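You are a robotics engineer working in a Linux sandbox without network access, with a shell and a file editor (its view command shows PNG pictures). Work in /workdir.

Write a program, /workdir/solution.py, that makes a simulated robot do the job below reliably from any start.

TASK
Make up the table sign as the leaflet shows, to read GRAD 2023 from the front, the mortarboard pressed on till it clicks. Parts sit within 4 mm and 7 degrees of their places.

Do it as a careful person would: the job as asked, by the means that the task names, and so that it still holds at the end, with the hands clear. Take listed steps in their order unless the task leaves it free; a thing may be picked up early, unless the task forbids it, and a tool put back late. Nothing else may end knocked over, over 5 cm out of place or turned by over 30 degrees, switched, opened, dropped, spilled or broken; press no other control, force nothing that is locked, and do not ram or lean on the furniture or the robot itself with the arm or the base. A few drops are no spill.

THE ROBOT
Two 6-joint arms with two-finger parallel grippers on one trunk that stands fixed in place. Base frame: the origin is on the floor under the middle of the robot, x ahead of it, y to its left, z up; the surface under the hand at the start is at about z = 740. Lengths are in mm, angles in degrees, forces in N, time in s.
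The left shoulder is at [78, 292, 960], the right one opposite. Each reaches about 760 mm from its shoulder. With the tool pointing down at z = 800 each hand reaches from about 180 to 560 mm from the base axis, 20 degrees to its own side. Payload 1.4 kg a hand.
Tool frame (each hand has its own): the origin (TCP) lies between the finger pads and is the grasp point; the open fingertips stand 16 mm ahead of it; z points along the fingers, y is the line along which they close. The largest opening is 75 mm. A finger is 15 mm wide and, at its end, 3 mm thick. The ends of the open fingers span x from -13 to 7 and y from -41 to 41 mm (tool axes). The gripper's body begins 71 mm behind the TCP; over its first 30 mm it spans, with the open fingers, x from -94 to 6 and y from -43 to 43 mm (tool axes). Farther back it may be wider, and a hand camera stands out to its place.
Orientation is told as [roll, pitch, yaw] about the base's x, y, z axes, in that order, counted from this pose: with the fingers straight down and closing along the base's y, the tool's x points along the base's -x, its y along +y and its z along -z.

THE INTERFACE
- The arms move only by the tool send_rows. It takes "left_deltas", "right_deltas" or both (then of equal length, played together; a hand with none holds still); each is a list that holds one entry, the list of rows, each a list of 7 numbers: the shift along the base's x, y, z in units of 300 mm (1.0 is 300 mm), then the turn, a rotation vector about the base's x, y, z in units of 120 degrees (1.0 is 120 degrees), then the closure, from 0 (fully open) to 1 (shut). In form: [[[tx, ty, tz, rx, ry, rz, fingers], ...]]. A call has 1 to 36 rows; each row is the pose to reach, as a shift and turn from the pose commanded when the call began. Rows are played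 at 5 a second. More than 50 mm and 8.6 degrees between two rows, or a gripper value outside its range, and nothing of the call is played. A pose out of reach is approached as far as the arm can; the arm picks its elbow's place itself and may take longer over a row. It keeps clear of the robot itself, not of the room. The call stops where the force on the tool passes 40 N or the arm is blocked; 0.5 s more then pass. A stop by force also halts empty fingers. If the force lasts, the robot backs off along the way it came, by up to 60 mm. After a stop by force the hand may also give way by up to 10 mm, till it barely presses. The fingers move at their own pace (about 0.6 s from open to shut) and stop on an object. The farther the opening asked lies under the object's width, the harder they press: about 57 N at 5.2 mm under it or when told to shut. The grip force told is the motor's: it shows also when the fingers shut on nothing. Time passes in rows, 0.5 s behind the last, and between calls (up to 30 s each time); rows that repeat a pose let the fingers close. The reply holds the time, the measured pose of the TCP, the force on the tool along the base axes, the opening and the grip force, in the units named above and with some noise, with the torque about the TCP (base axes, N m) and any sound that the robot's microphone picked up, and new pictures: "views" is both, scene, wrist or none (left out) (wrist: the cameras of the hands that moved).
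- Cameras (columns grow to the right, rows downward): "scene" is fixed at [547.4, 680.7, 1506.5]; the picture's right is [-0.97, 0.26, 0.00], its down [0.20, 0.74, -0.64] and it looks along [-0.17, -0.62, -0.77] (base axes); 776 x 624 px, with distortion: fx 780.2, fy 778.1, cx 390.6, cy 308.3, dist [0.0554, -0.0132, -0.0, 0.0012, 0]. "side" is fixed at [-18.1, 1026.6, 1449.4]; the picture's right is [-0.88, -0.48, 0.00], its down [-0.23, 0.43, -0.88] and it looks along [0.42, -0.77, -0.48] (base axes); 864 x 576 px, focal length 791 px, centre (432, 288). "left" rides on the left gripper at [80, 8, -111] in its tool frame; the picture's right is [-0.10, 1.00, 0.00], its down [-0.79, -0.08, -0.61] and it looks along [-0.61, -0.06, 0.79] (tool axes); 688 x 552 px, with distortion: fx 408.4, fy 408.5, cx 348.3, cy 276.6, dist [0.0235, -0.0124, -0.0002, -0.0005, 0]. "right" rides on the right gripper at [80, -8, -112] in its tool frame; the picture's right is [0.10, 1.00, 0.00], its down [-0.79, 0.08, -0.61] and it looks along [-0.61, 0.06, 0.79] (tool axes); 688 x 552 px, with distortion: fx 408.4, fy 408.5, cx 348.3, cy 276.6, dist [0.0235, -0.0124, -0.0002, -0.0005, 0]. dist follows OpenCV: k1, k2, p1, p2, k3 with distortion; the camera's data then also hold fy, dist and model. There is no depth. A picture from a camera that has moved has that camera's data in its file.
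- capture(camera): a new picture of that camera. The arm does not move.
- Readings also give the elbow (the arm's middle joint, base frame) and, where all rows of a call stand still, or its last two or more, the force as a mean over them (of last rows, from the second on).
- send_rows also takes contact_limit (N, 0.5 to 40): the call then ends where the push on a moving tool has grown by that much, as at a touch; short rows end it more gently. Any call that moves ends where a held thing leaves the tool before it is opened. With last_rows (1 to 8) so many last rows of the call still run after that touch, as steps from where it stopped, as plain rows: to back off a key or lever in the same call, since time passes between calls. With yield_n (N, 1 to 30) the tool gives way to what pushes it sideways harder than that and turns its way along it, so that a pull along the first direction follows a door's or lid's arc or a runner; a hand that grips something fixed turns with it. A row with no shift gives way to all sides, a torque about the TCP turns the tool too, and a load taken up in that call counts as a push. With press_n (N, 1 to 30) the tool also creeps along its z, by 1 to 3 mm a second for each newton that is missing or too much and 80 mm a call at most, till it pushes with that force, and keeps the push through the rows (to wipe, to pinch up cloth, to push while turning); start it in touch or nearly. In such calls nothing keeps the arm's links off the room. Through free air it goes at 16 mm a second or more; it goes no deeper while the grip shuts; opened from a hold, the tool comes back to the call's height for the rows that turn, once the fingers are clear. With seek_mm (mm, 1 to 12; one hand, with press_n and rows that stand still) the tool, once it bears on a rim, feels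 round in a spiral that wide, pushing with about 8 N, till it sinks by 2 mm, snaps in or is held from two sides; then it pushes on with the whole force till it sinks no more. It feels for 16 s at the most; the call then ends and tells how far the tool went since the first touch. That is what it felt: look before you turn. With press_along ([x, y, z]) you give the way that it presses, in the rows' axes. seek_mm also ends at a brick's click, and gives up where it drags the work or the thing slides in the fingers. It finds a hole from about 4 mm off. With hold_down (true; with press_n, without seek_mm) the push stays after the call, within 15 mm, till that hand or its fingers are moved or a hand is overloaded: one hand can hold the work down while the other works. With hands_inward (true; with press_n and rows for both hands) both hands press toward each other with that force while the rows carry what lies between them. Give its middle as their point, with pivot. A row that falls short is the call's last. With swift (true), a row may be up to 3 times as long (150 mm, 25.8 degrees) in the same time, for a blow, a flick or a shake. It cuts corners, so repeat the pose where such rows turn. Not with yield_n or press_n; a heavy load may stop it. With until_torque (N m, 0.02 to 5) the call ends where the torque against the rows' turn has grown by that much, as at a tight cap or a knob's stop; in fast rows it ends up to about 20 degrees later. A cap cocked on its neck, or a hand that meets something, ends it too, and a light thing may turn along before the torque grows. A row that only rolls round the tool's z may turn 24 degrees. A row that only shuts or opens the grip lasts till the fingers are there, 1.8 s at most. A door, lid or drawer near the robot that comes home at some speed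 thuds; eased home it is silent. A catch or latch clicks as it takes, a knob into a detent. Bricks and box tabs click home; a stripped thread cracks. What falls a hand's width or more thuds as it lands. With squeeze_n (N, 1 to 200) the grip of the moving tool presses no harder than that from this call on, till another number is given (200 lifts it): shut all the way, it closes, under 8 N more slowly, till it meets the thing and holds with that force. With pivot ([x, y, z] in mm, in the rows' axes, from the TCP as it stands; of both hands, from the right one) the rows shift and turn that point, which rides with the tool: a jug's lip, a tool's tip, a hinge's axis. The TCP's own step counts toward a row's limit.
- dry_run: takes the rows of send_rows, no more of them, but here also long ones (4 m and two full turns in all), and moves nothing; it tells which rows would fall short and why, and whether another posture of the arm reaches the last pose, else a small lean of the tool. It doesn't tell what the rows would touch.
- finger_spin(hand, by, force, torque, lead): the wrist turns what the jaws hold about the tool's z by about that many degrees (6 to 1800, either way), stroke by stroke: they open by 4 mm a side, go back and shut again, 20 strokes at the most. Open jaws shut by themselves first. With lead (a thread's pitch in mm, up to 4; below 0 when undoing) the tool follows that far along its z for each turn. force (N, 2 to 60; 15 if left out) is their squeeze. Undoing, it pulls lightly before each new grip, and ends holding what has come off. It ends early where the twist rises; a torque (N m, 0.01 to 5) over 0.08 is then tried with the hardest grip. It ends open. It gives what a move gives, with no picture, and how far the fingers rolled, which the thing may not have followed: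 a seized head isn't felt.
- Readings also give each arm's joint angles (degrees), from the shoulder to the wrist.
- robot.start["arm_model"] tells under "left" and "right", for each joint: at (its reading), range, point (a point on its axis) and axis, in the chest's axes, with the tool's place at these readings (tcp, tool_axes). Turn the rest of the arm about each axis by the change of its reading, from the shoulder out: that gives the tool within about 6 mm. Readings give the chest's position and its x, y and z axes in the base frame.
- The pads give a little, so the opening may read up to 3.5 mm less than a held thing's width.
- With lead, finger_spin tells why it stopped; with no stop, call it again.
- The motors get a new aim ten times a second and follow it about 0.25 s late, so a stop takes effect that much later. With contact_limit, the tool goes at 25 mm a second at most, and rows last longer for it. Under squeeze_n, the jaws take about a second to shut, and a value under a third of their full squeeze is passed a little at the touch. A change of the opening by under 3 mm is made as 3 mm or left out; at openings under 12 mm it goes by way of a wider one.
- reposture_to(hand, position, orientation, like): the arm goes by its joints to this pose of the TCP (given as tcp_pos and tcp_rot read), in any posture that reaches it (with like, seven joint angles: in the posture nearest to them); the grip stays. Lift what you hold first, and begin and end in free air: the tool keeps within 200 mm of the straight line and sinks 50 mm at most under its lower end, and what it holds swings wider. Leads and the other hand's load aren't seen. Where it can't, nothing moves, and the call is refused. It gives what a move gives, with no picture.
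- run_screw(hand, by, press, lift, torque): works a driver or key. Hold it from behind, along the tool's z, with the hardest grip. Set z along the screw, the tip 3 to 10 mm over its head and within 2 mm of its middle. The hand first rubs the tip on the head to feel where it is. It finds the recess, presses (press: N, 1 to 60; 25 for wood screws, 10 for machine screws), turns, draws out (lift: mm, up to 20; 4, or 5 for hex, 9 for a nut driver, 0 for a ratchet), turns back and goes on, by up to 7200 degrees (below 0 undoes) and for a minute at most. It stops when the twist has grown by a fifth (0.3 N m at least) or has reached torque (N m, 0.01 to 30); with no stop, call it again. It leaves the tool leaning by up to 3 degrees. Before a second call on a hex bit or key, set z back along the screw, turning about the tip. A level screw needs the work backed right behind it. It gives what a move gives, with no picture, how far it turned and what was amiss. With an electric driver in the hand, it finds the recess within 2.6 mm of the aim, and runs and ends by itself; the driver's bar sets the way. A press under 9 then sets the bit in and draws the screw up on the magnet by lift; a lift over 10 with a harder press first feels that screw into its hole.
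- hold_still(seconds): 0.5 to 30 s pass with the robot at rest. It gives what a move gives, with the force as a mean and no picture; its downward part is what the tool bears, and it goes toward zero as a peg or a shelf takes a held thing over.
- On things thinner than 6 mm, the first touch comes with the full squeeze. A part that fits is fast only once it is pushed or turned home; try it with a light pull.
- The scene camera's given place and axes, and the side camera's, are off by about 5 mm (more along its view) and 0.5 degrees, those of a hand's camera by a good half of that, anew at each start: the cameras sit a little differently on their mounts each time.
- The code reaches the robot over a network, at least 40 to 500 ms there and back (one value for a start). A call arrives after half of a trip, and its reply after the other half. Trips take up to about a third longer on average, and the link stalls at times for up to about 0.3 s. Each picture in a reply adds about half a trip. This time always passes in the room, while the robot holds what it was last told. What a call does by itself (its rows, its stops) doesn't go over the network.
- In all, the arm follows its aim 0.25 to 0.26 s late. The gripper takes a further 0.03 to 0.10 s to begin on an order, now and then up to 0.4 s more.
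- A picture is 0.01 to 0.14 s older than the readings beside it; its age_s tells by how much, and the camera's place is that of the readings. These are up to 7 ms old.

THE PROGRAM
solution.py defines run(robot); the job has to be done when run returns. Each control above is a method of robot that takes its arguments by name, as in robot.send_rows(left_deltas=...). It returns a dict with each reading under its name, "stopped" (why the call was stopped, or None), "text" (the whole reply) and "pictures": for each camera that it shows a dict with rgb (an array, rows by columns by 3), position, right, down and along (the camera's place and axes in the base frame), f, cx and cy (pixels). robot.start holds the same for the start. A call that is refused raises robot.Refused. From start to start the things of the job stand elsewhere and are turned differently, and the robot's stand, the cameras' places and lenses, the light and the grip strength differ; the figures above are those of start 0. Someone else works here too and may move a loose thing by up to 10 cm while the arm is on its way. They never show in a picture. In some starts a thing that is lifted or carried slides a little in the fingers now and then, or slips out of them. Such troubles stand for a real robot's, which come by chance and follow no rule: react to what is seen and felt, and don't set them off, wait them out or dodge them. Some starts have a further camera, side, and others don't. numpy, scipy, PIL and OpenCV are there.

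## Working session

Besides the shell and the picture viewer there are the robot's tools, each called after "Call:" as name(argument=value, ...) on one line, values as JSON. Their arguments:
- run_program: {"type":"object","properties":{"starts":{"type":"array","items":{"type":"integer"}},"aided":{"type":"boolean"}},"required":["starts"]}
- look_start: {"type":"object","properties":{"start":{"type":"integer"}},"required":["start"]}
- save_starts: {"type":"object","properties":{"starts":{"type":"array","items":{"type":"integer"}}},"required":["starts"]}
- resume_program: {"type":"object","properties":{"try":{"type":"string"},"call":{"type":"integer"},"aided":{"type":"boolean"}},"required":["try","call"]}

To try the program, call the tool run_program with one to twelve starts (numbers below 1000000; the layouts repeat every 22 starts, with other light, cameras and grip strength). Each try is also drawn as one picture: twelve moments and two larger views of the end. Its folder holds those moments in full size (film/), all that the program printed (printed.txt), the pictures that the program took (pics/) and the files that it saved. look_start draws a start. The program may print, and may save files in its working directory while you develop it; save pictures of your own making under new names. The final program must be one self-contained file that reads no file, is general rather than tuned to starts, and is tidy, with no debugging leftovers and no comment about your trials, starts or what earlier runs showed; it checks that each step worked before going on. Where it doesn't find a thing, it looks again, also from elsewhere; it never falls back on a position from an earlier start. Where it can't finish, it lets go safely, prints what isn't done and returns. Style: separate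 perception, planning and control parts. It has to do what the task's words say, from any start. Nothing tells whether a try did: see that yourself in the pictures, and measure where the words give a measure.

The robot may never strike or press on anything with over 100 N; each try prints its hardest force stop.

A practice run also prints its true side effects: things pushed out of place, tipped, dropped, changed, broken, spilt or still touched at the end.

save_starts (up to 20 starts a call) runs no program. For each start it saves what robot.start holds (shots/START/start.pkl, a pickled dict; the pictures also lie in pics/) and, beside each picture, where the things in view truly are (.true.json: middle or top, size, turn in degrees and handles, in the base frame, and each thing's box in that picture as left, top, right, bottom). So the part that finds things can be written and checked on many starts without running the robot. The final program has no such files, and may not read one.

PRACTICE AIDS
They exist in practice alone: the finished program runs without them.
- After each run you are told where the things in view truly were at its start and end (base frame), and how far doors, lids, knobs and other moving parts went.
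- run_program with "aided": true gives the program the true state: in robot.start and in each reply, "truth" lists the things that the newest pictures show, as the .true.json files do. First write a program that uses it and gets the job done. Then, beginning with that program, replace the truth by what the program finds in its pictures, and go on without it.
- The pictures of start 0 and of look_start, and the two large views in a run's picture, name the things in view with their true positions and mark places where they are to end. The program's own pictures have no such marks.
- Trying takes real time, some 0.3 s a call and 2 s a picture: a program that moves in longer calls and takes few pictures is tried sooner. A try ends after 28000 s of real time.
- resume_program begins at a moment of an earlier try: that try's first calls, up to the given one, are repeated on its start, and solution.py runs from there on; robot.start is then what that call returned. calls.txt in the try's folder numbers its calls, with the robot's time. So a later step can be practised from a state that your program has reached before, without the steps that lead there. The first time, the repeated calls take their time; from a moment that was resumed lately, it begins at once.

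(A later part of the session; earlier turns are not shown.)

```bash
cd /workdir; ls; wc -l src/*.py dev/*; cat dev/build.py; cat dev/hooks.py
```

```text
dev
pics
runs
shots
solution.py
src
start0
     178 src/a_geometry.py
     214 src/b_shapes.py
     191 src/c_robot.py
     293 src/d_vision.py
     504 src/e_world.py
     194 src/f_space.py
     363 src/g_plans.py
     188 src/h_control.py
     303 src/i_job.py
     121 dev/arm.pkl
       5 dev/build.py
       4 dev/ed.py
      34 dev/ex_guard.py
      26 dev/exlib.py
      44 dev/explore.py
      39 dev/find.txt
      21 dev/fit_arm.py
      46 dev/fit_cap.py
      61 dev/fit_glyph.py
      71 dev/fit_grip.py
      40 dev/fit_plinth.py
     172 dev/fitcore.py
    5879 dev/guard_rows.pkl
      86 dev/hooks.py
      51 dev/kin.py
       3 dev/lg.sh
      33 dev/lib.py
    7778 dev/m.png
    7502 dev/m2.png
      12 dev/mont.py
      92 dev/mounts.pkl
      34 dev/reg_arm.py
      10 dev/reg_fr.py
   15343 dev/sheet0.png
   16156 dev/sheet1.png
      21 dev/t1.py
      11 dev/t2.py
      12 dev/t3.py
      29 dev/t4.py
      20 dev/t5.py
      23 dev/t6.py
      17 dev/t7.py
      15 dev/t_cal.py
      23 dev/t_find.py
      18 dev/t_guard.py
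      32 dev/t_guard2.py
      30 dev/t_guard3.py
      27 dev/t_lag.py
      27 dev/t_map.py
       7 dev/t_oor.py
      38 dev/t_plan.py
       9 dev/t_small.py
      11 dev/t_stiff.py
      19 dev/t_view.py
      15 dev/tab.py
   56495 total
import glob,sys
s=''.join(open(f).read() for f in sorted(glob.glob('/workdir/src/*.py')))
if len(sys.argv)>1:
    s+=f"\nDRAW={'d' in sys.argv[1]}\nJOBSTEPS='survey close_on move_plinth relocate lay_down hand_over seat press_home inspect recover find_fallen'.split()\n"+''.join(a+'\n' for a in sys.argv[2:])+open('/workdir/dev/hooks.py').read()
open('/workdir/solution.py','w').write(s);compile(s,'s','exec')


# ---- DEV HOOKS
import time as _time, pickle as _pickle, traceback as _tb
np.set_printoptions(precision=1,suppress=True,linewidth=250)
_KIND={'sign plinth':'plinth','mortarboard':'cap','g-shaped letter':'G','r-shaped letter':'R','a-shaped letter':'A','d-shaped letter':'D','two-shaped numeral':'2','zero-shaped numeral':'0','three-shaped numeral':'3'}
_S={'n':0,'pic':0,'clock':0,'moves':[],'calls':0}
_log=open('log.txt','w')
def _p(*a): print(f"[{_S['calls']} {_S['clock']:.0f}]",*a,file=_log,flush=True)
def _draw(world,pic,scale=1.25,gamma=0.7):
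    im=(255*(pic.rgb[...,::-1]/255.)**gamma).astype(np.uint8)
    im=cv2.resize(im,None,fx=scale,fy=scale,interpolation=cv2.INTER_CUBIC)
    back=inverse(world.cameras[pic.camera].pose)
    for t in world.things:
        if not t.known: continue
        T=back@t.pose;o=visible_outline(pic,t.shape,T,world._screens(pic,[t]))
        if len(o.points)==0: continue
        px,n,_=project_outline(pic,o,T);off,w=nearest_edges(pic,px,n,1.5)
        for p,ok in zip(px[::2],((w>0)&(abs(off)<0.8))[::2]): cv2.circle(im,tuple(np.round(((p+0.5)*scale-0.5)*16).astype(int)),10,(0,255,0) if ok else (0,0,255),-1,cv2.LINE_AA,4)
    return im[::-1,::-1] if pic.camera in HANDS else im
def _wrap(cls,name,post=None,pre=None):
    f=getattr(cls,name)
    def g(self,*a,**k):
        c=pre(self,*a,**k) if pre else None
        r=f(self,*a,**k)
        if post: post(self,r,c,*a,**k)
        return r
    setattr(cls,name,g)
def _rel(w,t):
    if not t.known: return '?'
    if t is w.plinth or t.parent is None: return f"{t.middle}@{heading(t.pose[:,0]):.0f}"
    T=inverse(w.plinth.pose)@t.pose if w.plinth.known else t.pose
    s=min((s for k,s in SEATS if k==t.kind),key=lambda s:apart(s,T)[0]);d=difference(T,s)
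    return f"seat{d}" if np.linalg.norm(d[:3])<70 else f"held{difference(t.local,_S.get('l0',t.local))}"
def _obs(w,r,c,pic,first=()):
    _S['pic']+=1
    lost=[t.kind for t in w.things if c[0][t] and not t.known];new=[t.kind for t in w.things if not c[0][t] and t.known]
    _p('   pic',_S['pic'],pic.camera,' '.join(f"{t.kind[:2]}{'*' if t in first else ''}:{s:.2f}" for t,s in r.items()),'| MISS' if any(t not in r for t in first) else '',('LOST',lost) if lost else '',('NEW',new) if new else '',' '.join(t.kind+_rel(w,t) for t in first if t is not w.plinth or len(first)==1),f"{_time.process_time()-c[1]:.1f}s")
    if DRAW: cv2.imwrite(f"o{_S['pic']:03d}_{pic.camera}.jpg",_draw(w,pic),[1,80])
_wrap(World,'observe',_obs,lambda w,*a,**k:({t:t.known for t in w.things},_time.process_time()))
_wrap(World,'attach',lambda w,r,c,part,*a:_S.update(l0=part.local))
_wrap(World,'confirm',lambda w,r,c,pic,t:_p('   confirm',t.kind,r))
def _gl(rig,r,c,hand,T,*a,**k):
    arm=rig.arms[hand];_p('   glide',hand[0],f"{apart(c,T)[0]:.1f} err",difference(arm.pose,T),'F',arm.force,'w',arm.opening)
_wrap(Rig,'glide',_gl,lambda rig,hand,*a,**k:rig.arms[hand].pose)
_wrap(Rig,'travel',lambda rig,r,c,hand,q,*a:_p('   travel',hand[0],q.round(),'err',(rig.arms[hand].q-q).round(2).tolist(),rig.arms[hand].pose[:3,3]))
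_wrap(Rig,'grip',lambda rig,r,c,hand,w:_p('   grip',hand[0],w,rig.arms[hand].opening,r,'moved',difference(rig.arms[hand].pose,c)),lambda rig,hand,w:rig.arms[hand].pose)
_wrap(Rig,'press',lambda rig,r,c,hand,*a,**k:_p('   press',hand[0],a,k,'moved',difference(rig.arms[hand].pose,c),'F',rig.arms[hand].force),lambda rig,hand,*a,**k:rig.arms[hand].pose)
def _gname(g):
    L=g.local;p=apply(L,9*Z)
    return f"{'xyz'[np.argmax(abs(L[:3,1]))]}{p.round().astype(int).tolist()}z{L[:3,2].round(2).tolist()}c{np.sign(L[2,0]):+.0f}o{g.opening:.0f}"
def _nm(x):
    if isinstance(x,Thing): return x.kind
    if isinstance(x,Reach): return f"{x.hand} {_gname(x.grasp)} m{x.merit:.0f}"
    if isinstance(x,Handover): return f"{_gname(x.grasp)} m{x.merit:.0f}"
    if isinstance(x,Slide): return f"goal {x.goal[:2,3]}@{heading(x.goal[:,0]):.0f} clear {x.in_the_way} {x.reach and _nm(x.reach)}"
    return str(x) if isinstance(x,(int,str)) else ''
for _n in JOBSTEPS:
    if hasattr(Job,_n): _wrap(Job,_n,None,lambda job,*a,_n=_n,**k:_p(_n.upper(),*map(_nm,a)))
_wrap(Planner,'slide',lambda pl,r,c,*a,**k:_p('SLIDE',r and _nm(r)))
class _Robot:
    def __init__(s,robot): s.r=robot;s.start=robot.start;s.Refused=robot.Refused
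    def __getattr__(s,name):
        def f(**k):
            r=getattr(s.r,name)(**k);_S['calls']+=1;_S['clock']=r.get('clock',_S['clock'])
            extra=[l for l in r.get('text','').split('\n') if l.split(':')[0] not in r or 'sound' in l]
            if name!='capture' and (r.get('stopped') or any(w in r['text'].lower() for w in ('sound','click','thud','short','felt','sank'))): _p('   !!',name,r.get('stopped'),[l for l in r['text'].split('\n') if not l.startswith(('left','right','chest','clock'))][:6])
            if name!='capture': _S['moves'].append((name,k,{a:b for a,b in r.items() if a not in('pictures','text')},dict(_S['job'].rig.aims) if 'job' in _S else None))
            return r
        return f
_print=print
def print(*a,**k):
    _print(*a,**k)
    if 'file' not in k: _p('PRINT',*a)
def _begin(job):
    _S.update(job=job)
    if globals().get('CAP_ONLY'):
        for i in range(8): job.seated[i]=job.world.parts[i]
_wrap(Job,'run',None,_begin)
_run=run
def run(robot):
    t0=_time.process_time()
    try: _run(_Robot(robot))
    except Exception: _print(_tb.format_exc()[-1500:]);_p(_tb.format_exc())
    _print(f"calls {_S['calls']} pics {_S['pic']} clock {_S['clock']:.0f} cpu {_time.process_time()-t0:.0f}")
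    _pickle.dump(_S['moves'],open('moves.pkl','wb'))
```

```bash
cd /workdir; cat src/a_geometry.py src/b_shapes.py src/c_robot.py
```

```text
"""Make up the GRAD 2023 table sign.

The plinth is slid round to face the robot. Each character is picked up by its foot, passed
to the other hand, which takes it by its faces, and stood in its slot. The mortarboard is set
on its peg and pressed home. Every reach is guided by the hand cameras.

Lengths are in mm, angles in degrees, and a pose is a 4 x 4 matrix in the base frame.
"""
import collections
import functools
import itertools

import cv2
import numpy as np
from scipy import ndimage
from scipy.sparse import csgraph
from scipy.spatial.transform import Rotation

# ======================================================================================
# Geometry
# ======================================================================================

HANDS = ("left", "right")
TABLE_Z = 740.0
RAD = np.pi / 180
X, Y, Z = np.eye(3)


def other(hand):
    return "right" if hand == "left" else "left"


def side_of(hand):
    return 1.0 if hand == "left" else -1.0


def wrap(angle):
    return (angle + 180.0) % 360.0 - 180.0


def unit(v):
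    return v / np.maximum(np.linalg.norm(v, axis=-1, keepdims=True), 1e-9)


def pose(rotation=None, position=(0.0, 0.0, 0.0)):
    T = np.eye(4)
    if rotation is not None:
        T[:3, :3] = rotation
    T[:3, 3] = position
    return T


def shift(x=0.0, y=0.0, z=0.0):
    return pose(None, (x, y, z))


def turn(vector):
    """The pose that turns by a rotation vector."""
    return pose(cv2.Rodrigues(np.asarray(vector, float) * RAD)[0])


def axis_turn(axis, angle):
    """The pose that turns about a base axis; an array of angles gives a stack of poses."""
    angle = np.asarray(angle, float) * RAD
    T = np.tile(np.eye(4), angle.shape + (1, 1))
    i, j = (axis + 1) % 3, (axis + 2) % 3
    T[..., i, i] = T[..., j, j] = np.cos(angle)
    T[..., j, i] = np.sin(angle)
    T[..., i, j] = -T[..., j, i]
    return T


def rot_x(angle):
    return axis_turn(0, angle)


def rot_y(angle):
    return axis_turn(1, angle)


def rot_z(angle):
    return axis_turn(2, angle)


def inverse(T):
    return np.linalg.inv(T)


def apply(T, points):
    """Points moved by a pose, or by each of a stack of poses."""
    offset = T[:3, 3] if T.ndim == 2 else T[:, None, :3, 3]
    return points @ np.swapaxes(T[..., :3, :3], -1, -2) + offset


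def rotation_vector(R):
    return Rotation.from_matrix(R[:3, :3]).as_rotvec() / RAD


def nudged(T, step):
    """T shifted by step[:3] and turned about its own origin by step[3:], in the outer axes."""
    return pose(turn(step[3:])[:3, :3] @ T[:3, :3], T[:3, 3] + step[:3])


def difference(T, start):
    """The step for which nudged(start, step) is T."""
    return np.r_[T[:3, 3] - start[:3, 3], rotation_vector(T[:3, :3] @ start[:3, :3].T)]


def apart(T, start):
    """The distance and the angle between two poses."""
    step = difference(T, start)
    return np.linalg.norm(step[:3]), np.linalg.norm(step[3:])


def is_near(T, start, distance, angle):
    return bool(np.all(np.less(apart(T, start), (distance, angle))))


def between(start, end, share):
    return nudged(start, share * difference(end, start))


def heading(v):
    return np.arctan2(v[1], v[0]) / RAD


def cross_matrix(v):
    return np.array([[0, -v[2], v[1]], [v[2], 0, -v[0]], [-v[1], v[0], 0.0]])


def lever(offset):
    """Maps a step about one point to the same step about a point that lies offset from it."""
    A = np.eye(6)
    A[:3, 3:] = -cross_matrix(offset) * RAD
    return A


def in_axes(T):
    """Maps a step given in the axes of T to the outer axes."""
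    return np.kron(np.eye(2), T[:3, :3])


def box_distance(points, low, high):
    gap = np.maximum(np.asarray(low) - points, points - np.asarray(high))
    return np.linalg.norm(np.maximum(gap, 0), axis=-1) + np.minimum(gap.max(axis=-1), 0)


def cylinder_distance(points, centre, radius, low, high):
    """Distance to a cylinder that stands along z."""
    radial = np.hypot(points[..., 0] - centre[0], points[..., 1] - centre[1])
    return box_distance(np.stack([radial, points[..., 2]], -1), (-radius, low), (radius, high))


def rod_distance(points, start, end, radius):
    axis = np.subtract(end, start)
    share = np.clip((points - start) @ axis / max(axis @ axis, 1e-9), 0, 1)
    return np.linalg.norm(points - start - share[..., None] * axis, axis=-1) - radius


def lattice(low, high, step):
    """Points that fill a box from corner to corner, at most a step apart."""
    axes = [np.linspace(a, b, int(np.ceil((b - a) / step)) + 1) for a, b in zip(low, high)]
    return np.stack(np.meshgrid(*axes, indexing="ij"), -1).reshape(-1, len(axes))


def shell(low, high, step):
    """The points of a lattice that lie on the faces of its box."""
    points = lattice(low, high, step)
    return points[box_distance(points, low, high) > -1e-6]


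def circle(centre, radius, corners=20):
    angles = np.arange(corners) * 2 * np.pi / corners
    return np.c_[np.cos(angles), np.sin(angles)] * radius + centre


def rectangle(x0, y0, x1, y1):
    return np.array([(x0, y0), (x1, y0), (x1, y1), (x0, y1)], float)


# ======================================================================================
# Models: the parts of the kit
# ======================================================================================

GOLD, WHITE, NAVY, BLACK = range(4)
CREASE, FOLD, SMOOTH = range(3)

FOOT = 15.0
HALF_THICKNESS = 8.0
LOWER_TIER, UPPER_TIER = 24.0, 78.0
PEG = (104.0, -36.0)
POST_TOP, PIN_TOP = 40.0, 53.5
BOARD, BOARD_LOW, BOARD_TOP, BUTTON_TOP, CROWN = 27.0, 18.0, 22.0, 23.5, 18.0

# Outlines over the foot, seen from the front, with the matter on their left.
OUTLINES = {
    "G": [[(-14.5, 15), (14.5, 15), (26, 26.8), (26, 53.4), (-2.8, 53.4), (-2.8, 41.3),
           (14, 41.3), (14, 31.6), (9.5, 27), (-9.5, 27), (-14, 31.6), (-14, 70.4), (-9.3, 75),
           (9.3, 75), (14, 70.4), (14, 60.5), (26, 60.5), (26, 75.1), (14.5, 87), (-14.5, 87),
           (-26, 75.1), (-26, 26.8)]],
    "R": [[(-26, 15), (-14, 15), (-14, 43.8), (5.7, 43.8), (14, 36.2), (14, 15), (26, 15),
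           (26, 41.6), (18.9, 48.1), (26, 54.6), (26, 75.2), (14.6, 87), (-26, 87)],
          [(-14, 55.8), (-14, 75), (9.5, 75), (14, 70.1), (14, 59.6), (9.9, 55.8)]],
    "A": [[(-26, 15), (-14, 15), (-14, 40.2), (14, 40.2), (14, 15), (26, 15), (26, 70.1),
           (10.7, 87), (-10.7, 87), (-26, 70.1)],
          [(-14, 52.2), (-14, 65.6), (-5.4, 75), (5.4, 75), (14, 65.6), (14, 52.2)]],
    "D": [[(-26, 15), (10.5, 15), (26, 30.5), (26, 71.5), (10.5, 87), (-26, 87)],
          [(-14, 27), (-14, 75), (5.6, 75), (14, 66.6), (14, 35.4), (5.6, 27)]],
    "2": [[(-18, 15), (18, 15), (18, 24), (-9, 24), (-9, 27.6), (18, 43.2), (18, 56.6), (10, 65),
           (-10, 65), (-18, 56.6), (-18, 47.8), (-9, 47.8), (-9, 53.1), (-6.1, 56), (6.1, 56),
           (9, 53.1), (9, 48.4), (-18, 32.8)]],
    "0": [[(-10, 15), (10, 15), (18, 23.5), (18, 56.5), (10, 65), (-10, 65), (-18, 56.5),
           (-18, 23.5)],
          [(-9, 27), (-9, 53), (-6.1, 56), (6.1, 56), (9, 53), (9, 27), (6.1, 24), (-6.1, 24)]],
    "3": [[(-10, 15), (10, 15), (18, 23.5), (18, 37), (15, 40), (18, 43), (18, 56.5), (10, 65),
           (-10, 65), (-18, 56.5), (-18, 49.5), (-9, 49.5), (-9, 53.1), (-6.1, 56), (6.1, 56),
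           (9, 53.1), (9, 47.1), (6, 44.5), (-6, 44.5), (-6, 35.5), (6, 35.5), (9, 33), (9, 27),
           (6.1, 24), (-6.1, 24), (-9, 27), (-9, 30.5), (-18, 30.5), (-18, 23.5)]],
}

# The leaflet's steps in their order: the kind of part, and its seat in the plinth's frame.
# That frame lies under the plinth's middle; x runs along the rows and y to the back.
SEATS = ([(kind, shift(-99 + 66 * i, 30, UPPER_TIER - FOOT)) for i, kind in enumerate("GRAD")]
         + [(kind, shift(-109 + 50 * i, -30, LOWER_TIER - FOOT)) for i, kind in enumerate("2023")]
         + [("cap", shift(*PEG, POST_TOP))])


class Shape:
    """A rigid body: its edges, its distance function, its paint and the ways it can rest.

    An edge is a row of two ends, the normals of its two faces, its kind and its rounding.
    In a full turn about its z, its edges look alike so many times.
    """

    def __init__(self, low, high, distance, edges=(), paint=None, rests=(np.eye(4),), likes=1):
        self.low, self.high = np.array(low, float), np.array(high, float)
        self.centre = (self.low + self.high) / 2
        self.radius = np.linalg.norm(self.high - self.centre)
        self.distance, self.edges, self.paint, self.rests = distance, np.array(edges), paint, rests
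        self.symmetries = rot_z(np.arange(likes) * 360 / likes)

    def grain(self):
        return max(2.0, self.radius / 35)

    def surface(self):
        """Points all over the body, with their normals."""
        points = lattice(self.low - 0.3, self.high + 0.3, 0.7 * self.grain)
        gap = self.distance(points)
        near = abs(gap) < 0.4 * self.grain
        points, gap = points[near], gap[near]
        normals = unit(np.stack([self.distance(points + 0.3 * axis)
                                 - self.distance(points - 0.3 * axis) for axis in (X, Y, Z)], 1))
        return points - gap[:, None] * normals, normals

    def paints(self):
        return self.paint(self.surface[0])

    def hull(self):
        return shell(self.low, self.high, self.radius / 4)

    def resting(self, turned, x=0.0, y=0.0):
        """The pose, turned as given, in which the body lies on the table with its middle at x, y."""
        T = pose(turned[:3, :3])
        middle = apply(T, self.centre)
        return shift(x - middle[0], y - middle[1], TABLE_Z - apply(T, self.hull)[:, 2].min()) @ T


def prism_edges(outline, low, high, rounding=0.0, smooth=False, ends=(-1, 1)):
    """The edges of an outline that is drawn out along z."""
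    edges = []
    sides = np.roll(outline, -1, 0) - outline
    normals = np.c_[unit(sides[:, ::-1] * (1, -1)), np.zeros(len(sides))]
    for i, (corner, side) in enumerate(zip(outline, sides)):
        for end in ends:
            z = low if end < 0 else high
            edges.append(np.r_[corner, z, corner + side, z, end * Z, normals[i], CREASE, rounding])
        convex = np.cross(normals[i - 1], normals[i])[2] > 0
        kind = SMOOTH if smooth else CREASE if convex else FOLD
        edges.append(np.r_[corner, low, corner, high, normals[i - 1], normals[i], kind,
                           rounding * (kind == CREASE)])
    return edges


def turned_edges(T, edges):
    edges = np.array(edges)
    vectors = edges[:, :12].reshape(-1, 3) @ T[:3, :3].T
    return list(np.c_[vectors.reshape(-1, 12), edges[:, 12:]])


def character_shape(kind, rounding=0.3):
    """A letter or numeral that stands on its foot at the origin and faces -y."""
    outlines = [np.array(outline, float) for outline in OUTLINES[kind]]
    half, height = outlines[0].max(0)
    foot = np.array([(1.5 - half, 0), (half - 1.5, 0), (half, 1.5), (half, FOOT), (-half, FOOT),
                     (-half, 1.5)])
    edges = [edge for outline in outlines + [foot]
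             for edge in prism_edges(outline, -HALF_THICKNESS, HALF_THICKNESS, rounding)]

    margin, scale = np.array([60.0, 40.0]), 4
    face = np.zeros((170 * scale, 120 * scale), np.uint8)
    for polygons in (outlines, [foot]):
        cv2.fillPoly(face, [np.round((p + margin) * scale).astype(np.int32) for p in polygons], 1)
    field = (ndimage.distance_transform_edt(1 - face) - ndimage.distance_transform_edt(face)
             + face) / scale

    def distance(points):
        cells = (points[..., [2, 0]] + margin[::-1]) * scale
        across = ndimage.map_coordinates(field, np.moveaxis(cells, -1, 0), order=1, mode="nearest")
        through = abs(points[..., 1]) - HALF_THICKNESS
        return (np.hypot(np.maximum(across, 0), np.maximum(through, 0))
                + np.minimum(np.maximum(across, through), 0))

    colour = GOLD if kind.isalpha() else WHITE
    rests = (rot_x(-90), rot_x(90), np.eye(4), rot_y(90), rot_y(-90), rot_y(180))
    return Shape((-half, -HALF_THICKNESS, 0), (half, HALF_THICKNESS, height), distance,
                 turned_edges(rot_x(90), edges),
                 lambda points: np.where(points[:, 2] < FOOT + 0.1, NAVY, colour), rests,
                 2 if kind in "A0" else 1)


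def cap_shape():
    """The mortarboard, standing on its crown with the tassel toward -y."""
    edges = (prism_edges(rectangle(-BOARD, -BOARD, BOARD, BOARD), BOARD_LOW, BOARD_TOP, 0.9)
             + prism_edges(circle((0, 0), CROWN), 0, BOARD_LOW, smooth=True, ends=(-1,))
             + prism_edges(circle((0, 0), 4.0, 10), BOARD_TOP, BUTTON_TOP, smooth=True, ends=(1,)))
    cord = [((0, -4, 22.5), (0, -28, 22.5), 0.9), ((0, -28.5, 14), (0, -28.5, 6), 2.5)]

    def trim(points):
        return np.minimum.reduce([cylinder_distance(points, (0, 0), 4.0, BOARD_TOP, BUTTON_TOP)]
                                 + [rod_distance(points, *rod) for rod in cord])

    def distance(points):
        board = box_distance(points, (-BOARD, -BOARD, BOARD_LOW), (BOARD, BOARD, BOARD_TOP))
        return np.minimum.reduce([board, cylinder_distance(points, (0, 0), CROWN, 0, BOARD_TOP),
                                  trim(points)])

    return Shape((-BOARD, -BOARD - 4, 0), (BOARD, BOARD + 4, BUTTON_TOP), distance, edges,
                 lambda points: np.where(trim(points) < 0.3, GOLD, BLACK), (np.eye(4), rot_x(180)), 4)


def plinth_shape(rounding=0.6):
    """The stepped plinth with its eight slots and its peg."""
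    profile = np.array([(-60, 2), (60, 2), (60, UPPER_TIER), (0, UPPER_TIER), (0, LOWER_TIER),
                        (-60, LOWER_TIER)], float)
    edges = turned_edges(pose(np.c_[Y, Z, X]), prism_edges(profile, -145, 145, rounding))
    edges += prism_edges(circle(PEG, 9), LOWER_TIER, POST_TOP, smooth=True)
    edges += prism_edges(circle(PEG, 5, 12), POST_TOP, PIN_TOP - 2, smooth=True, ends=())
    slots = []
    for kind, seat in SEATS[:8]:
        size = np.array([max(OUTLINES[kind][0])[0] + 0.3, HALF_THICKNESS + 0.3])
        middle, floor = seat[:2, 3], seat[2, 3]
        slots.append((np.r_[middle - size, floor], np.r_[middle + size, floor + FOOT + 5]))
        for inward, a, b in zip((Y, -X, -Y, X), range(4), (1, 2, 3, 0)):
            slope = unit(inward + Z)
            for grow, z, faces, kind in ((1, FOOT, (Z, slope), CREASE), (0, 0, (Z, inward), FOLD),
                                         (0, FOOT - 1, (slope, inward), CREASE)):
                corners = rectangle(*(middle - size - grow), *(middle + size + grow))
                edges.append(np.r_[corners[a], floor + z, corners[b], floor + z, *faces, kind, 0])
    lows, highs = np.array(slots).transpose(1, 0, 2)

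    def peg(points):
        return np.minimum(cylinder_distance(points, PEG, 9, LOWER_TIER, POST_TOP),
                          cylinder_distance(points, PEG, 4.8, LOWER_TIER, PIN_TOP))

    def distance(points):
        gap = np.minimum(box_distance(points, (-145, -60, 2), (145, 60, LOWER_TIER)),
                         box_distance(points, (-145, 0, 2), (145, 60, UPPER_TIER)))
        near = gap < 9
        gap[near] = np.maximum(gap[near], -box_distance(points[near, None], lows, highs).min(-1))
        return np.minimum(gap, peg(points))

    return Shape((-145, -60, 0), (145, 60, UPPER_TIER), distance, edges,
                 lambda points: np.where(peg(points) < 0.5, GOLD, NAVY))


def leaflet_shape():
    """The leaflet's stand: its lower edge lies along y, and it leans back toward +x."""
    def distance(points):
        board = box_distance(apply(rot_y(-30), points), (0, -210, 0), (2, 210, 297))
        return np.minimum(board, box_distance(points, (0, -210, 0), (190, 210, 2)))

    return Shape((0, -210, 0), (190, 210, 260), distance)


@functools.lru_cache(None)
def shape_of(kind):
    makers = {"plinth": plinth_shape, "cap": cap_shape, "leaflet": leaflet_shape}
    return makers[kind]() if kind in makers else character_shape(kind)


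# ======================================================================================
# Models: the arms and their grippers
# ======================================================================================

DOWN = pose(np.diag([-1.0, 1.0, -1.0]))
FULL_OPENING = 75.0
JOINT_RANGE = np.array([(-148, 173), (-88, 118), (2, 175), (-88, 88), (2, 178), (-118, 118)], float)
PLAY = np.array([0.15, 0.05, 0, 0, 0, 0])
UPPER_ARM, FOREARM, WRIST_LINK = 264.0, (245.0, 0.0, 60.0), 74.0
WRIST_TO_TOOL = np.array([44.0, 0.0, 166.3])

# A finger from its root to its tip: z, its thickness there, and the x of its back edge.
FINGER = np.array([(-66, 25, -94), (-53, 25, -94), (-40, 19.5, -60), (-28, 14.3, -42),
                   (-12, 7.4, -30), (3.5, 4.7, -19), (16, 2.5, -7)], float)
FINGER_FRONT = 7.0
PALM = ((-94, -43, -101), (6, 43, -66))
# The gripper's motor, the camera's stalk and the camera: two ends and a radius each.
GRIPPER_RODS = [((-44, 0, -110), (-44, 0, -166), 32), ((-20, 0, -125), (85, 0, -122), 10),
                ((87, -8, -120), (87, 8, -120), 17)]
LINK_RADII = (45, 40, 46)


def link_frames(hand, q):
    """The poses of shoulder, elbow, forearm's end, wrist and tool at these joint angles."""
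    s = side_of(hand)
    q = np.moveaxis(np.asarray(q, float), -1, 0)
    shoulder = shift(60, 300 * s, 960) @ rot_z(-s * q[0]) @ shift(20) @ rot_y(q[1])
    elbow = shoulder @ shift(z=UPPER_ARM) @ rot_y(q[2] - 90)
    end = elbow @ shift(*FOREARM) @ rot_y(q[3] - 90)
    wrist = end @ shift(z=-WRIST_LINK) @ rot_x(s * (q[4] - 90)) @ rot_z(s * q[5]) @ DOWN
    return np.stack([shoulder, elbow, end, wrist, wrist @ shift(*WRIST_TO_TOOL)])


def tool_pose(hand, q):
    return link_frames(hand, q)[-1]


def joint_angles(hand, T):
    """The joint angles, elbow up, for a tool pose or a stack of them; NaN where out of reach."""
    s = side_of(hand)
    wrist = T[..., :3, 3] - T[..., :3, :3] @ WRIST_TO_TOOL - (60, 300 * s, 960)
    swing = np.arctan2(wrist[..., 1], wrist[..., 0]) / RAD
    M = rot_z(-swing) @ T @ DOWN
    pitch = np.arctan2(M[..., 0, 2], M[..., 2, 2])
    out = np.hypot(wrist[..., 0], wrist[..., 1]) - 20 + WRIST_LINK * np.sin(pitch)
    up = wrist[..., 2] + WRIST_LINK * np.cos(pitch)
    fore = np.linalg.norm(FOREARM)
    cosine = (out ** 2 + up ** 2 - UPPER_ARM ** 2 - fore ** 2) / (2 * UPPER_ARM * fore)
    bend = np.arccos(np.where(abs(cosine) <= 1, cosine, np.nan))
    lean = np.arctan2(out, up) - np.arctan2(fore * np.sin(bend), UPPER_ARM + fore * cosine)
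    elbow = bend + np.arctan2(FOREARM[2], FOREARM[0])
    return np.stack([-s * swing, lean / RAD, elbow / RAD, wrap((pitch - lean - elbow) / RAD + 180),
                     90 - s * np.arcsin(np.clip(M[..., 1, 2], -1, 1)) / RAD,
                     s * np.arctan2(M[..., 1, 0], M[..., 1, 1]) / RAD], -1)


def joint_room(q):
    """How many degrees the joints are from their limits and from a straight elbow."""
    room = np.minimum(q - JOINT_RANGE[:, 0], JOINT_RANGE[:, 1] - q)
    room[..., 2] = np.minimum(room[..., 2], (q[..., 2] - 20) / 2)
    room[..., 4] -= 15
    return np.nan_to_num(room.min(-1), nan=-90.0)


def tool_jacobian(hand, q):
    """The tool's step for one degree of each joint."""
    poses = tool_pose(hand, q + np.vstack([np.zeros(6), 0.01 * np.eye(6)]))
    return np.stack([difference(T, poses[0]) for T in poses[1:]], 1) / 0.01


def gravity_levers(hand, q):
    """How far the gripper's weight rises with each joint, in units of 200 mm a radian."""
    moved = np.asarray(q)[..., None, :] + np.vstack([np.zeros(6), np.eye(6)])
    height = (tool_pose(hand, moved) @ (-40, 0, -110, 1))[..., 2]
    return (height[..., 1:] - height[..., :1]) / RAD / 200


def gripper_shape(opening):
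    def distance(points):
        x, y, z = np.moveaxis(points, -1, 0)
        out = abs(y) - opening / 2
        thickness, back = (np.interp(z, FINGER[:, 0], FINGER[:, i]) for i in (1, 2))
        gaps = np.stack([np.maximum(-out, 0.92 * (out - thickness)),
                         np.maximum(x - FINGER_FRONT, 0.7 * (back - x)),
                         np.maximum(z - FINGER[-1, 0], FINGER[0, 0] - z)], -1)
        fingers = np.linalg.norm(np.maximum(gaps, 0), axis=-1) + np.minimum(gaps.max(-1), 0)
        return np.minimum.reduce([fingers, box_distance(points, *PALM)]
                                 + [rod_distance(points, *rod) for rod in GRIPPER_RODS])

    return Shape((-94, -63, -200), (105, 63, 16), distance)


@functools.lru_cache(None)
def gripper_balls(opening):
    """Balls that cover a gripper, as rows of centre and radius; the fingers' come first."""
    balls = []
    for z in (16, 10, 3.5, -4, -12, -20, -28, -40, -53, -66):
        thickness, back = (np.interp(z, FINGER[:, 0], FINGER[:, i]) for i in (1, 2))
        for x in lattice([back], [FINGER_FRONT], 12 if z > -30 else 25)[:, 0]:
            balls += [(x, sign * (opening / 2 + out), z, 0)
                      for sign in (-1, 1) for out in (0, thickness)]
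    balls += [(*point, 0) for point in shell(*PALM, 26)]
    for start, end, radius in GRIPPER_RODS:
        count = int(np.linalg.norm(np.subtract(end, start)) / radius) + 2
        balls += [(*point, radius) for point in np.linspace(start, end, count)]
    return np.array(balls, float)


def finger_outline(hand, opening):
    """The straight pieces of the fingers' outline as their own camera sees it."""
    half, front = opening / 2, 6.6
    lines = []
    for sign, root in ((-1, [(25.1, -53.4), (25.1, -61.5)]), (1, [(21.6, -46)])):
        outer = [(front, sign * (half + out), z) for out, z in [(2.5, 16), (7.4, -11.7)] + root]
        inner = [(x, sign * (half + 0.7), z) for x, z in ((-6.5, 17.3), (-19, 3.5), (-38.6, -28))]
        lines += list(zip(outer, outer[1:])) + list(zip(inner, inner[1:]))
    lines.append(((front - 2, -half - 25.1, -61.5), (front - 25, -half - 25.1, -61.5)))
    lines.append(((front, half - 30, -63.4), (front, half - 12, -63.4)))
    return np.array(lines) * (1, side_of(hand), 1)


def gripper_screens(hand, opening):
    """Sets of points whose convex hulls hide what the gripper hides from its own camera."""
    half = opening / 2
    screens = [shell((-94, -46, -85), (8, 46, -67), 20),
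               shell((-30, half - 38, -72), (7, half + 26, -63), 20)]
    for sign in (-1, 1):
        for pair in zip(FINGER, FINGER[1:]):
            screens.append([(x, sign * (half + out), z) for z, thickness, back in pair
                            for x in (FINGER_FRONT, back) for out in (0, thickness)])
    return [np.array(screen) * (1, side_of(hand), 1) for screen in screens]


class Arm:
    """An arm's last readings, and what is known of the way they differ from the truth."""

    def __init__(self, hand):
        self.hand = hand
        self.offsets = np.zeros(6)
        self.flex = np.array([0, -0.22, -0.07, -0.7, -1.05, 0])
        self.base = shift(450, 0, TABLE_Z)
        self.wander = np.zeros(6)
        self.play = np.zeros(6)
        self.q = self.read = self.opening = self.force = None

    def take(self, reply):
        turned = Rotation.from_euler("xyz", reply[self.hand + "_tcp_rot"], degrees=True)
        self.read = pose(turned.as_matrix(), reply[self.hand + "_tcp_pos"]) @ DOWN
        told = np.delete(reply[self.hand + "_joint angles"], 2)
        exact = joint_angles(self.hand, self.read)
        q = exact if np.all(abs(exact - told) < 1) else told
        if self.q is not None:
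            self.play = np.clip(self.play - (q - self.q), -PLAY, PLAY)
        self.q = q
        self.opening = reply[self.hand + "_width"]
        self.force = np.array(reply[self.hand + "_force"])

    @property
    def stand(self):
        return self.base @ shift(-450, 0, -TABLE_Z)

    def slack(self, q):
        return self.offsets + self.flex * gravity_levers(self.hand, q)

    def frames(self, q):
        """The true link frames at these joint readings."""
        return self.stand @ link_frames(self.hand, q + self.slack(q))

    def angles(self, T):
        """The joint readings at which the tool truly has this pose, or these poses."""
        q = joint_angles(self.hand, inverse(self.stand) @ T)
        return q - self.slack(q - self.offsets)

    @property
    def pose(self):
        """The true pose of the tool now."""
        true = self.stand @ tool_pose(self.hand, self.q + self.slack(self.q) + self.play)
        return nudged(true @ inverse(tool_pose(self.hand, self.q)) @ self.read, self.wander)

    def bodies(self):
        """The gripper and the links as shapes with their poses."""
        joints = self.frames(self.q)[:4, :3, 3]

        def distance(points):
            return np.minimum.reduce([rod_distance(points, a, b, radius) for a, b, radius
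                                      in zip(joints, joints[1:], LINK_RADII)])

        return [(gripper_shape(self.opening), self.pose),
                (Shape(joints.min(0) - 46, joints.max(0) + 46, distance), np.eye(4))]
```

```bash
cd /workdir; cat src/d_vision.py
```

```text
# ======================================================================================
# Perception: fitting shapes to a picture
# ======================================================================================

# Brightness and yellowness of each paint against the table, in natural logarithms.
TONES = np.array([(0.05, 1.3), (0.5, 0.05), (-0.7, -0.55), (-0.8, 0.05)], np.float32)
SHADE = 0.5
FEWEST_SAMPLES = 25

Fit = collections.namedtuple("Fit", "pose information gradient score")
Outline = collections.namedtuple("Outline", "points tangents outward")


class Picture:
    """A camera's picture. Points that go with it are given in that camera's frame."""

    def __init__(self, camera, data):
        self.camera = camera
        self.rgb = np.asarray(data["rgb"])
        self.height, self.width = self.rgb.shape[:2]
        self.focal = np.array([data["f"], data.get("fy", data["f"])])
        self.centre = np.array([data["cx"], data["cy"]])
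        self.lens = np.asarray(data.get("dist", np.zeros(5)), float)
        u, _, vt = np.linalg.svd(np.c_[data["right"], data["down"], data["along"]])
        self.told = pose(u @ vt, data["position"])
        self.screen = np.zeros((self.height, self.width), np.uint8)

    def gradients(self):
        """The structure tensor of the colours, against the brightness round about."""
        image = cv2.GaussianBlur(self.rgb.astype(np.float32), (0, 0), 0.7)
        dx, dy = (cv2.Scharr(image, -1, *axis, scale=1 / 32) for axis in ((1, 0), (0, 1)))
        mean = np.full((1, 3), 1 / 3, np.float32)
        level = (cv2.GaussianBlur(cv2.transform(image, mean), (0, 0), 4.0) + 30.0) ** 2
        return np.dstack([cv2.transform(part, mean) / level for part in (dx * dx, dx * dy, dy * dy)])

    def tones(self):
        """Brightness and yellowness against the picture's greys, at halving resolutions."""
        image = self.rgb.astype(np.float32) + 12
        bright, yellow = np.log(image.mean(2)), 1.3 * np.log(image[..., 0] / image[..., 2])
        grey = (abs(yellow) < 0.3) & (bright > np.log(75)) & (self.screen == 0)
        levels = [np.dstack([tone - np.median(tone[grey] if grey.any() else tone)
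                             for tone in (bright, yellow)])]
        for _ in range(3):
            levels.append(cv2.pyrDown(levels[-1]))
        return levels

    def project(self, points):
        xy = points[..., :2] / np.maximum(points[..., 2:], 1.0)
        x, y = xy[..., 0], xy[..., 1]
        r2 = np.minimum(x * x + y * y, 2.0)
        k1, k2, p1, p2, k3 = self.lens
        radial = 1 + r2 * (k1 + r2 * (k2 + r2 * k3))
        bent = np.stack([x * radial + 2 * p1 * x * y + p2 * (r2 + 2 * x * x),
                         y * radial + p1 * (r2 + 2 * y * y) + 2 * p2 * x * y], -1)
        return bent * self.focal + self.centre

    def shows(self, points):
        """Which points lie in the picture and aren't screened by the camera's own gripper."""
        pixels = self.project(points)
        size = np.array([self.width, self.height])
        inside = (points[..., 2] > 30) & ((pixels > 3) & (pixels < size - 4)).all(-1)
        cells = np.where(inside[..., None], pixels, 0).astype(int)
        return inside & (self.screen[cells[..., 1], cells[..., 0]] == 0)

    def hide(self, hulls):
        for points in hulls:
            corners = np.round(self.project(points)).astype(np.int32)
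            cv2.fillConvexPoly(self.screen, cv2.convexHull(corners), 1)
        self.screen = cv2.dilate(self.screen, np.ones((7, 7), np.uint8))

    def tones_at(self, points, grain):
        """The tones at a 2-D array of points, smoothed to about that many mm."""
        pixels_per_grain = grain * self.focal[0] / max(np.median(points[..., 2]), 50.0)
        level = int(np.clip(np.log2(pixels_per_grain), 0, 3))
        return sample(self.tones[level], self.project(points) / 2 ** level)


def sample(image, pixels, method=cv2.INTER_LINEAR):
    return cv2.remap(image, pixels.astype(np.float32), None, method,
                     borderMode=cv2.BORDER_REPLICATE)


def hidden(points, bodies, margin):
    """Which points lie behind one of the bodies, given as shapes with their poses."""
    result = np.zeros(len(points), bool)
    for shape, T in bodies:
        back = inverse(T)
        starts = apply(back, points)
        length = np.linalg.norm(points, axis=1)
        rays = (back[:3, 3] - starts) / length[:, None]
        middle = ((shape.centre - starts) * rays).sum(1)
        miss = ((starts + middle[:, None] * rays - shape.centre) ** 2).sum(1)
        half = np.sqrt(np.maximum((shape.radius + 2) ** 2 - miss, 0))
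        way, end = np.maximum(middle - half, 1.5), np.minimum(middle + half, length - 25)
        live = np.flatnonzero((way < end) & ~result)
        for count in range(45):
            if not len(live):
                break
            gap = shape.distance(starts[live] + way[live, None] * rays[live]) - margin
            result[live[gap < 0]] = True
            way[live] += np.maximum(gap, 1.0 + 0.15 * count)
            live = live[(gap >= 0) & (way[live] < end[live])]
    return result


def along_lines(picture, lines, T, spacing):
    """Points spread over lines a few pixels apart, with the line that each lies on."""
    ends = picture.project(apply(T, lines))
    length = np.minimum(np.linalg.norm(ends[:, 1] - ends[:, 0], axis=1), 1200)
    counts = np.round(length / max(spacing, length.sum() / 2500)).astype(int)
    index = np.repeat(np.arange(len(lines)), counts)
    share = (np.arange(len(index)) - (np.cumsum(counts) - counts)[index] + 0.5) / counts[index]
    spans = lines[index, 1] - lines[index, 0]
    return lines[index, 0] + share[:, None] * spans, unit(spans), index


def visible_outline(picture, shape, T, screens):
    """Samples of those edges of a shape that the picture should show."""
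    points, tangents, index = along_lines(picture, shape.edges[:, :6].reshape(-1, 2, 3), T, 3.0)
    edges = shape.edges[index]
    first, second, kind, rounding = edges[:, 6:9], edges[:, 9:12], edges[:, 12], edges[:, 13:]
    view = unit(inverse(T)[:3, 3] - points)
    facing = np.stack([(first * view).sum(1), (second * view).sum(1)]) > 0
    inner, rim = facing.all(0), facing.any(0) & ~facing.all(0)
    keep = np.select([kind == FOLD, kind == SMOOTH], [inner, rim], inner | rim)
    keep &= picture.shows(apply(T, points))
    seen = apply(T, points[keep])
    keep[keep] = ~(hidden(seen, [(shape, T)], -0.3) | hidden(seen, screens, 1.5))

    bisector, outward = unit(first + second), unit(np.cross(tangents, view))
    outward *= np.sign((outward * bisector).sum(1, keepdims=True)) * rim[:, None]
    axis = (first + second) / np.maximum(1 + (first * second).sum(1, keepdims=True), 0.3)
    points = points + rounding * (np.where(rim[:, None], outward, bisector) - axis)
    return Outline(points[keep], tangents[keep], outward[keep])


def project_outline(picture, outline, T):
    """The samples' pixels, their normals, and how far a step of the shape moves them that way."""
    points = apply(T, outline.points)
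    pixels = picture.project(points)
    ahead = picture.project(points + 0.5 * outline.tangents @ T[:3, :3].T)
    normals = unit(ahead - pixels)[:, ::-1] * (1, -1)
    slope = np.c_[normals, -(normals * points[:, :2]).sum(1) / points[:, 2]]
    slope *= picture.focal[0] / points[:, 2:]
    return pixels, normals, np.c_[slope, np.cross(points - T[:3, 3], slope) * RAD]


def edge_strength(picture, pixels, normals, offsets):
    """The picture's gradient across and along each sample, at offsets along its normal."""
    tensor = sample(picture.gradients, pixels[:, None] + offsets[:, None] * normals[:, None],
                    cv2.INTER_CUBIC)
    nx, ny = normals[:, :1], normals[:, 1:]
    across = tensor[..., 0] * nx * nx + 2 * tensor[..., 1] * nx * ny + tensor[..., 2] * ny * ny
    along = tensor[..., 0] + tensor[..., 2] - across
    return np.sqrt(np.maximum(across, 0)), np.sqrt(np.maximum(along, 0))


def nearest_edges(picture, pixels, normals, window):
    """For each sample, the offset of the likeliest edge within a window, and a weight for it."""
    offsets = np.arange(-window - 0.5, window + 0.51, 0.5)
    across, along = edge_strength(picture, pixels, normals, offsets)
    middle = across[:, 1:-1]
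    peaks = ((middle > across[:, :-2]) & (middle >= across[:, 2:])
             & (middle > 2.5 * along[:, 1:-1]) & (middle > 0.012))
    merit = peaks * np.sqrt(middle) * np.exp(-0.5 * (offsets[1:-1] / (0.6 * window)) ** 2)
    best = merit.argmax(1) + 1
    before, peak, after = (across[np.arange(len(best)), best + i] for i in (-1, 0, 1))
    found = merit.max(1) > 0
    fine = 0.25 * (before - after) / np.minimum(before - 2 * peak + after, -1e-9)
    return np.where(found, offsets[best] + fine, 0), found * peak / (peak + 0.03)


def pixel_spread(picture, outline, T, covariance):
    """How many pixels the samples may lie off, as a standard deviation."""
    slopes = project_outline(picture, outline, T)[2]
    return np.sqrt(np.percentile(((slopes @ covariance) * slopes).sum(1), 90))


def rough_fit(picture, outline, T, covariance, random):
    """The pose, among many drawn round T, at which most samples fall on edges."""
    few = Outline(*(part[::len(part) // 150 + 1] for part in outline))
    for _ in range(4):
        spread = pixel_spread(picture, few, T, covariance)
        if spread < 1.0:
            break
        window = int(min(3 * spread + 3, 60))
        pixels, normals, slopes = project_outline(picture, few, T)
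        across, along = edge_strength(picture, pixels, normals, np.arange(-window, window + 1.0))
        merit = np.maximum(across - 1.5 * along, 0)
        blur = max(0.7, window / 16)
        merit = ndimage.gaussian_filter1d(
            ndimage.maximum_filter1d(merit / (merit + 0.03), int(1.5 * blur), axis=1), blur, axis=1)
        merit[:, [0, -1]] = merit.mean()
        mean, scatter = np.zeros(6), covariance
        for _ in range(5):
            steps = mean + random.standard_normal((1200, 6)) @ np.linalg.cholesky(scatter).T
            cells = np.clip(np.round(steps @ slopes.T) + window, 0, 2 * window).astype(int)
            best = steps[np.argsort(-merit[np.arange(len(merit)), cells].sum(1))[:30]]
            mean, scatter = best.mean(0), 1.3 * np.cov(best.T) + 1e-4 * covariance
        T, covariance = nudged(T, best[0]), covariance / 9
    return T


def fine_fit(picture, outline, T, prior, covariance):
    """The least-squares fit of the samples to the picture's edges, near a prior pose."""
    stiffness = np.zeros((7, 7))
    stiffness[:6, :6], stiffness[6, 6] = np.linalg.inv(covariance), 1 / 0.25 ** 2
    noise = 0.25 ** 2 * max(1.0, len(outline.points) / 40)
    for window in (3.0, 2.0, 2.0, 1.5, 1.5):
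        pixels, normals, slopes = project_outline(picture, outline, T)
        swell = np.sign((slopes[:, :3] * (outline.outward @ T[:3, :3].T)).sum(1))
        slopes = np.c_[slopes, swell]
        offsets, weights = nearest_edges(picture, pixels, normals, window)
        weights = weights / (1 + (offsets / (0.35 * window)) ** 2) / noise
        information, gradient = slopes.T @ (slopes * weights[:, None]), slopes.T @ (offsets * weights)
        step = np.linalg.solve(information + stiffness,
                               gradient + stiffness @ np.r_[difference(prior, T), 0])
        T = nudged(T, step[:6])
    score = np.mean((weights > 0) & (abs(offsets - slopes @ step) < 0.8))
    gradient = gradient - information[:, :6] @ step[:6]
    share = information[:6, 6] / (information[6, 6] + stiffness[6, 6])
    return Fit(T, information[:6, :6] - np.outer(share, information[6, :6]),
               gradient[:6] - share * gradient[6], score)


def fit_shape(picture, shape, T, covariance, screens, random):
    """The best fit of a shape near a pose, or None where too little of it is in view."""
    outline = visible_outline(picture, shape, T, screens)
    if len(outline.points) < FEWEST_SAMPLES:
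        return None
    start = rough_fit(picture, outline, T, covariance, random)
    if pixel_spread(picture, outline, T, np.diag(difference(start, T) ** 2)) > 2:
        outline = visible_outline(picture, shape, start, screens)
        if len(outline.points) < FEWEST_SAMPLES:
            return None
    return fine_fit(picture, outline, start, T, covariance)


def fit_fingers(picture, opening, T, covariance, random):
    points, tangents, _ = along_lines(picture, finger_outline(picture.camera, opening), T, 4.0)
    keep = picture.shows(apply(T, points))
    outline = Outline(points[keep], tangents[keep], 0 * points[keep])
    fits = [fine_fit(picture, outline, rough_fit(picture, outline, T, covariance, random), T,
                     covariance) for _ in range(3)]
    return max(fits, key=lambda fit: fit.score)


class Patch:
    """The picture round a point, seen straight on at a fixed scale, to match shapes against."""

    def __init__(self, picture, centre, radius, grain, up, screens):
        along = unit(centre)
        right = unit(np.cross(Y, along))
        self.axes = np.c_[right, np.cross(along, right), along]
        self.centre, self.grain, self.up = centre, grain, up
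        self.half = int(radius / grain) + 5
        ticks = np.arange(-self.half, self.half + 1) * grain
        points = centre + np.stack(np.meshgrid(ticks, ticks), -1) @ self.axes[:, :2].T
        self.shown = picture.shows(points)
        self.shown[self.shown] = ~hidden(points[self.shown], screens, 1.0)
        self.tones = picture.tones_at(points, grain)
        if self.shown.any():
            plain = self.shown & (abs(self.tones) < 0.35).all(-1)
            self.tones[~self.shown] = np.median(self.tones[plain if plain.any() else self.shown], 0)

    def draw(self, shape, turned):
        """The shape as it would look here, and the pixel of its middle."""
        points, normals = shape.surface
        R = self.axes.T @ turned[:3, :3]
        depth = np.linalg.norm(self.centre)
        placed = (points - shape.centre) @ R.T + depth * Z
        front = np.flatnonzero(((normals @ R.T) * placed).sum(1) < 0)
        front = front[np.argsort(-placed[front, 2])]
        cells = np.round(placed[front, :2] * depth / placed[front, 2:] / self.grain).astype(int)
        cells = np.clip(cells, 4 - self.half, self.half - 4)
        middle = 3 - cells.min(0)
        cells += middle
        tones = TONES[shape.paints[front]]
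        tones[:, 0] -= SHADE * (1 - np.clip(normals[front] @ turned[:3, :3].T @ self.up, 0, 1))
        drawing = np.zeros((*(cells.max(0)[::-1] + 4), 2), np.float32)
        drawing[cells[:, 1], cells[:, 0]] = tones
        return cv2.GaussianBlur(drawing, (0, 0), 0.6), middle

    def match(self, shape, turned):
        """How like the shape the patch is at best, and the shape's middle there."""
        drawing, middle = self.draw(shape, turned)
        likeness = cv2.matchTemplate(self.tones, drawing, cv2.TM_CCOEFF_NORMED)
        _, best, _, corner = cv2.minMaxLoc(likeness)
        return best, self.centre + self.axes[:, :2] @ (corner + middle - self.half) * self.grain
```

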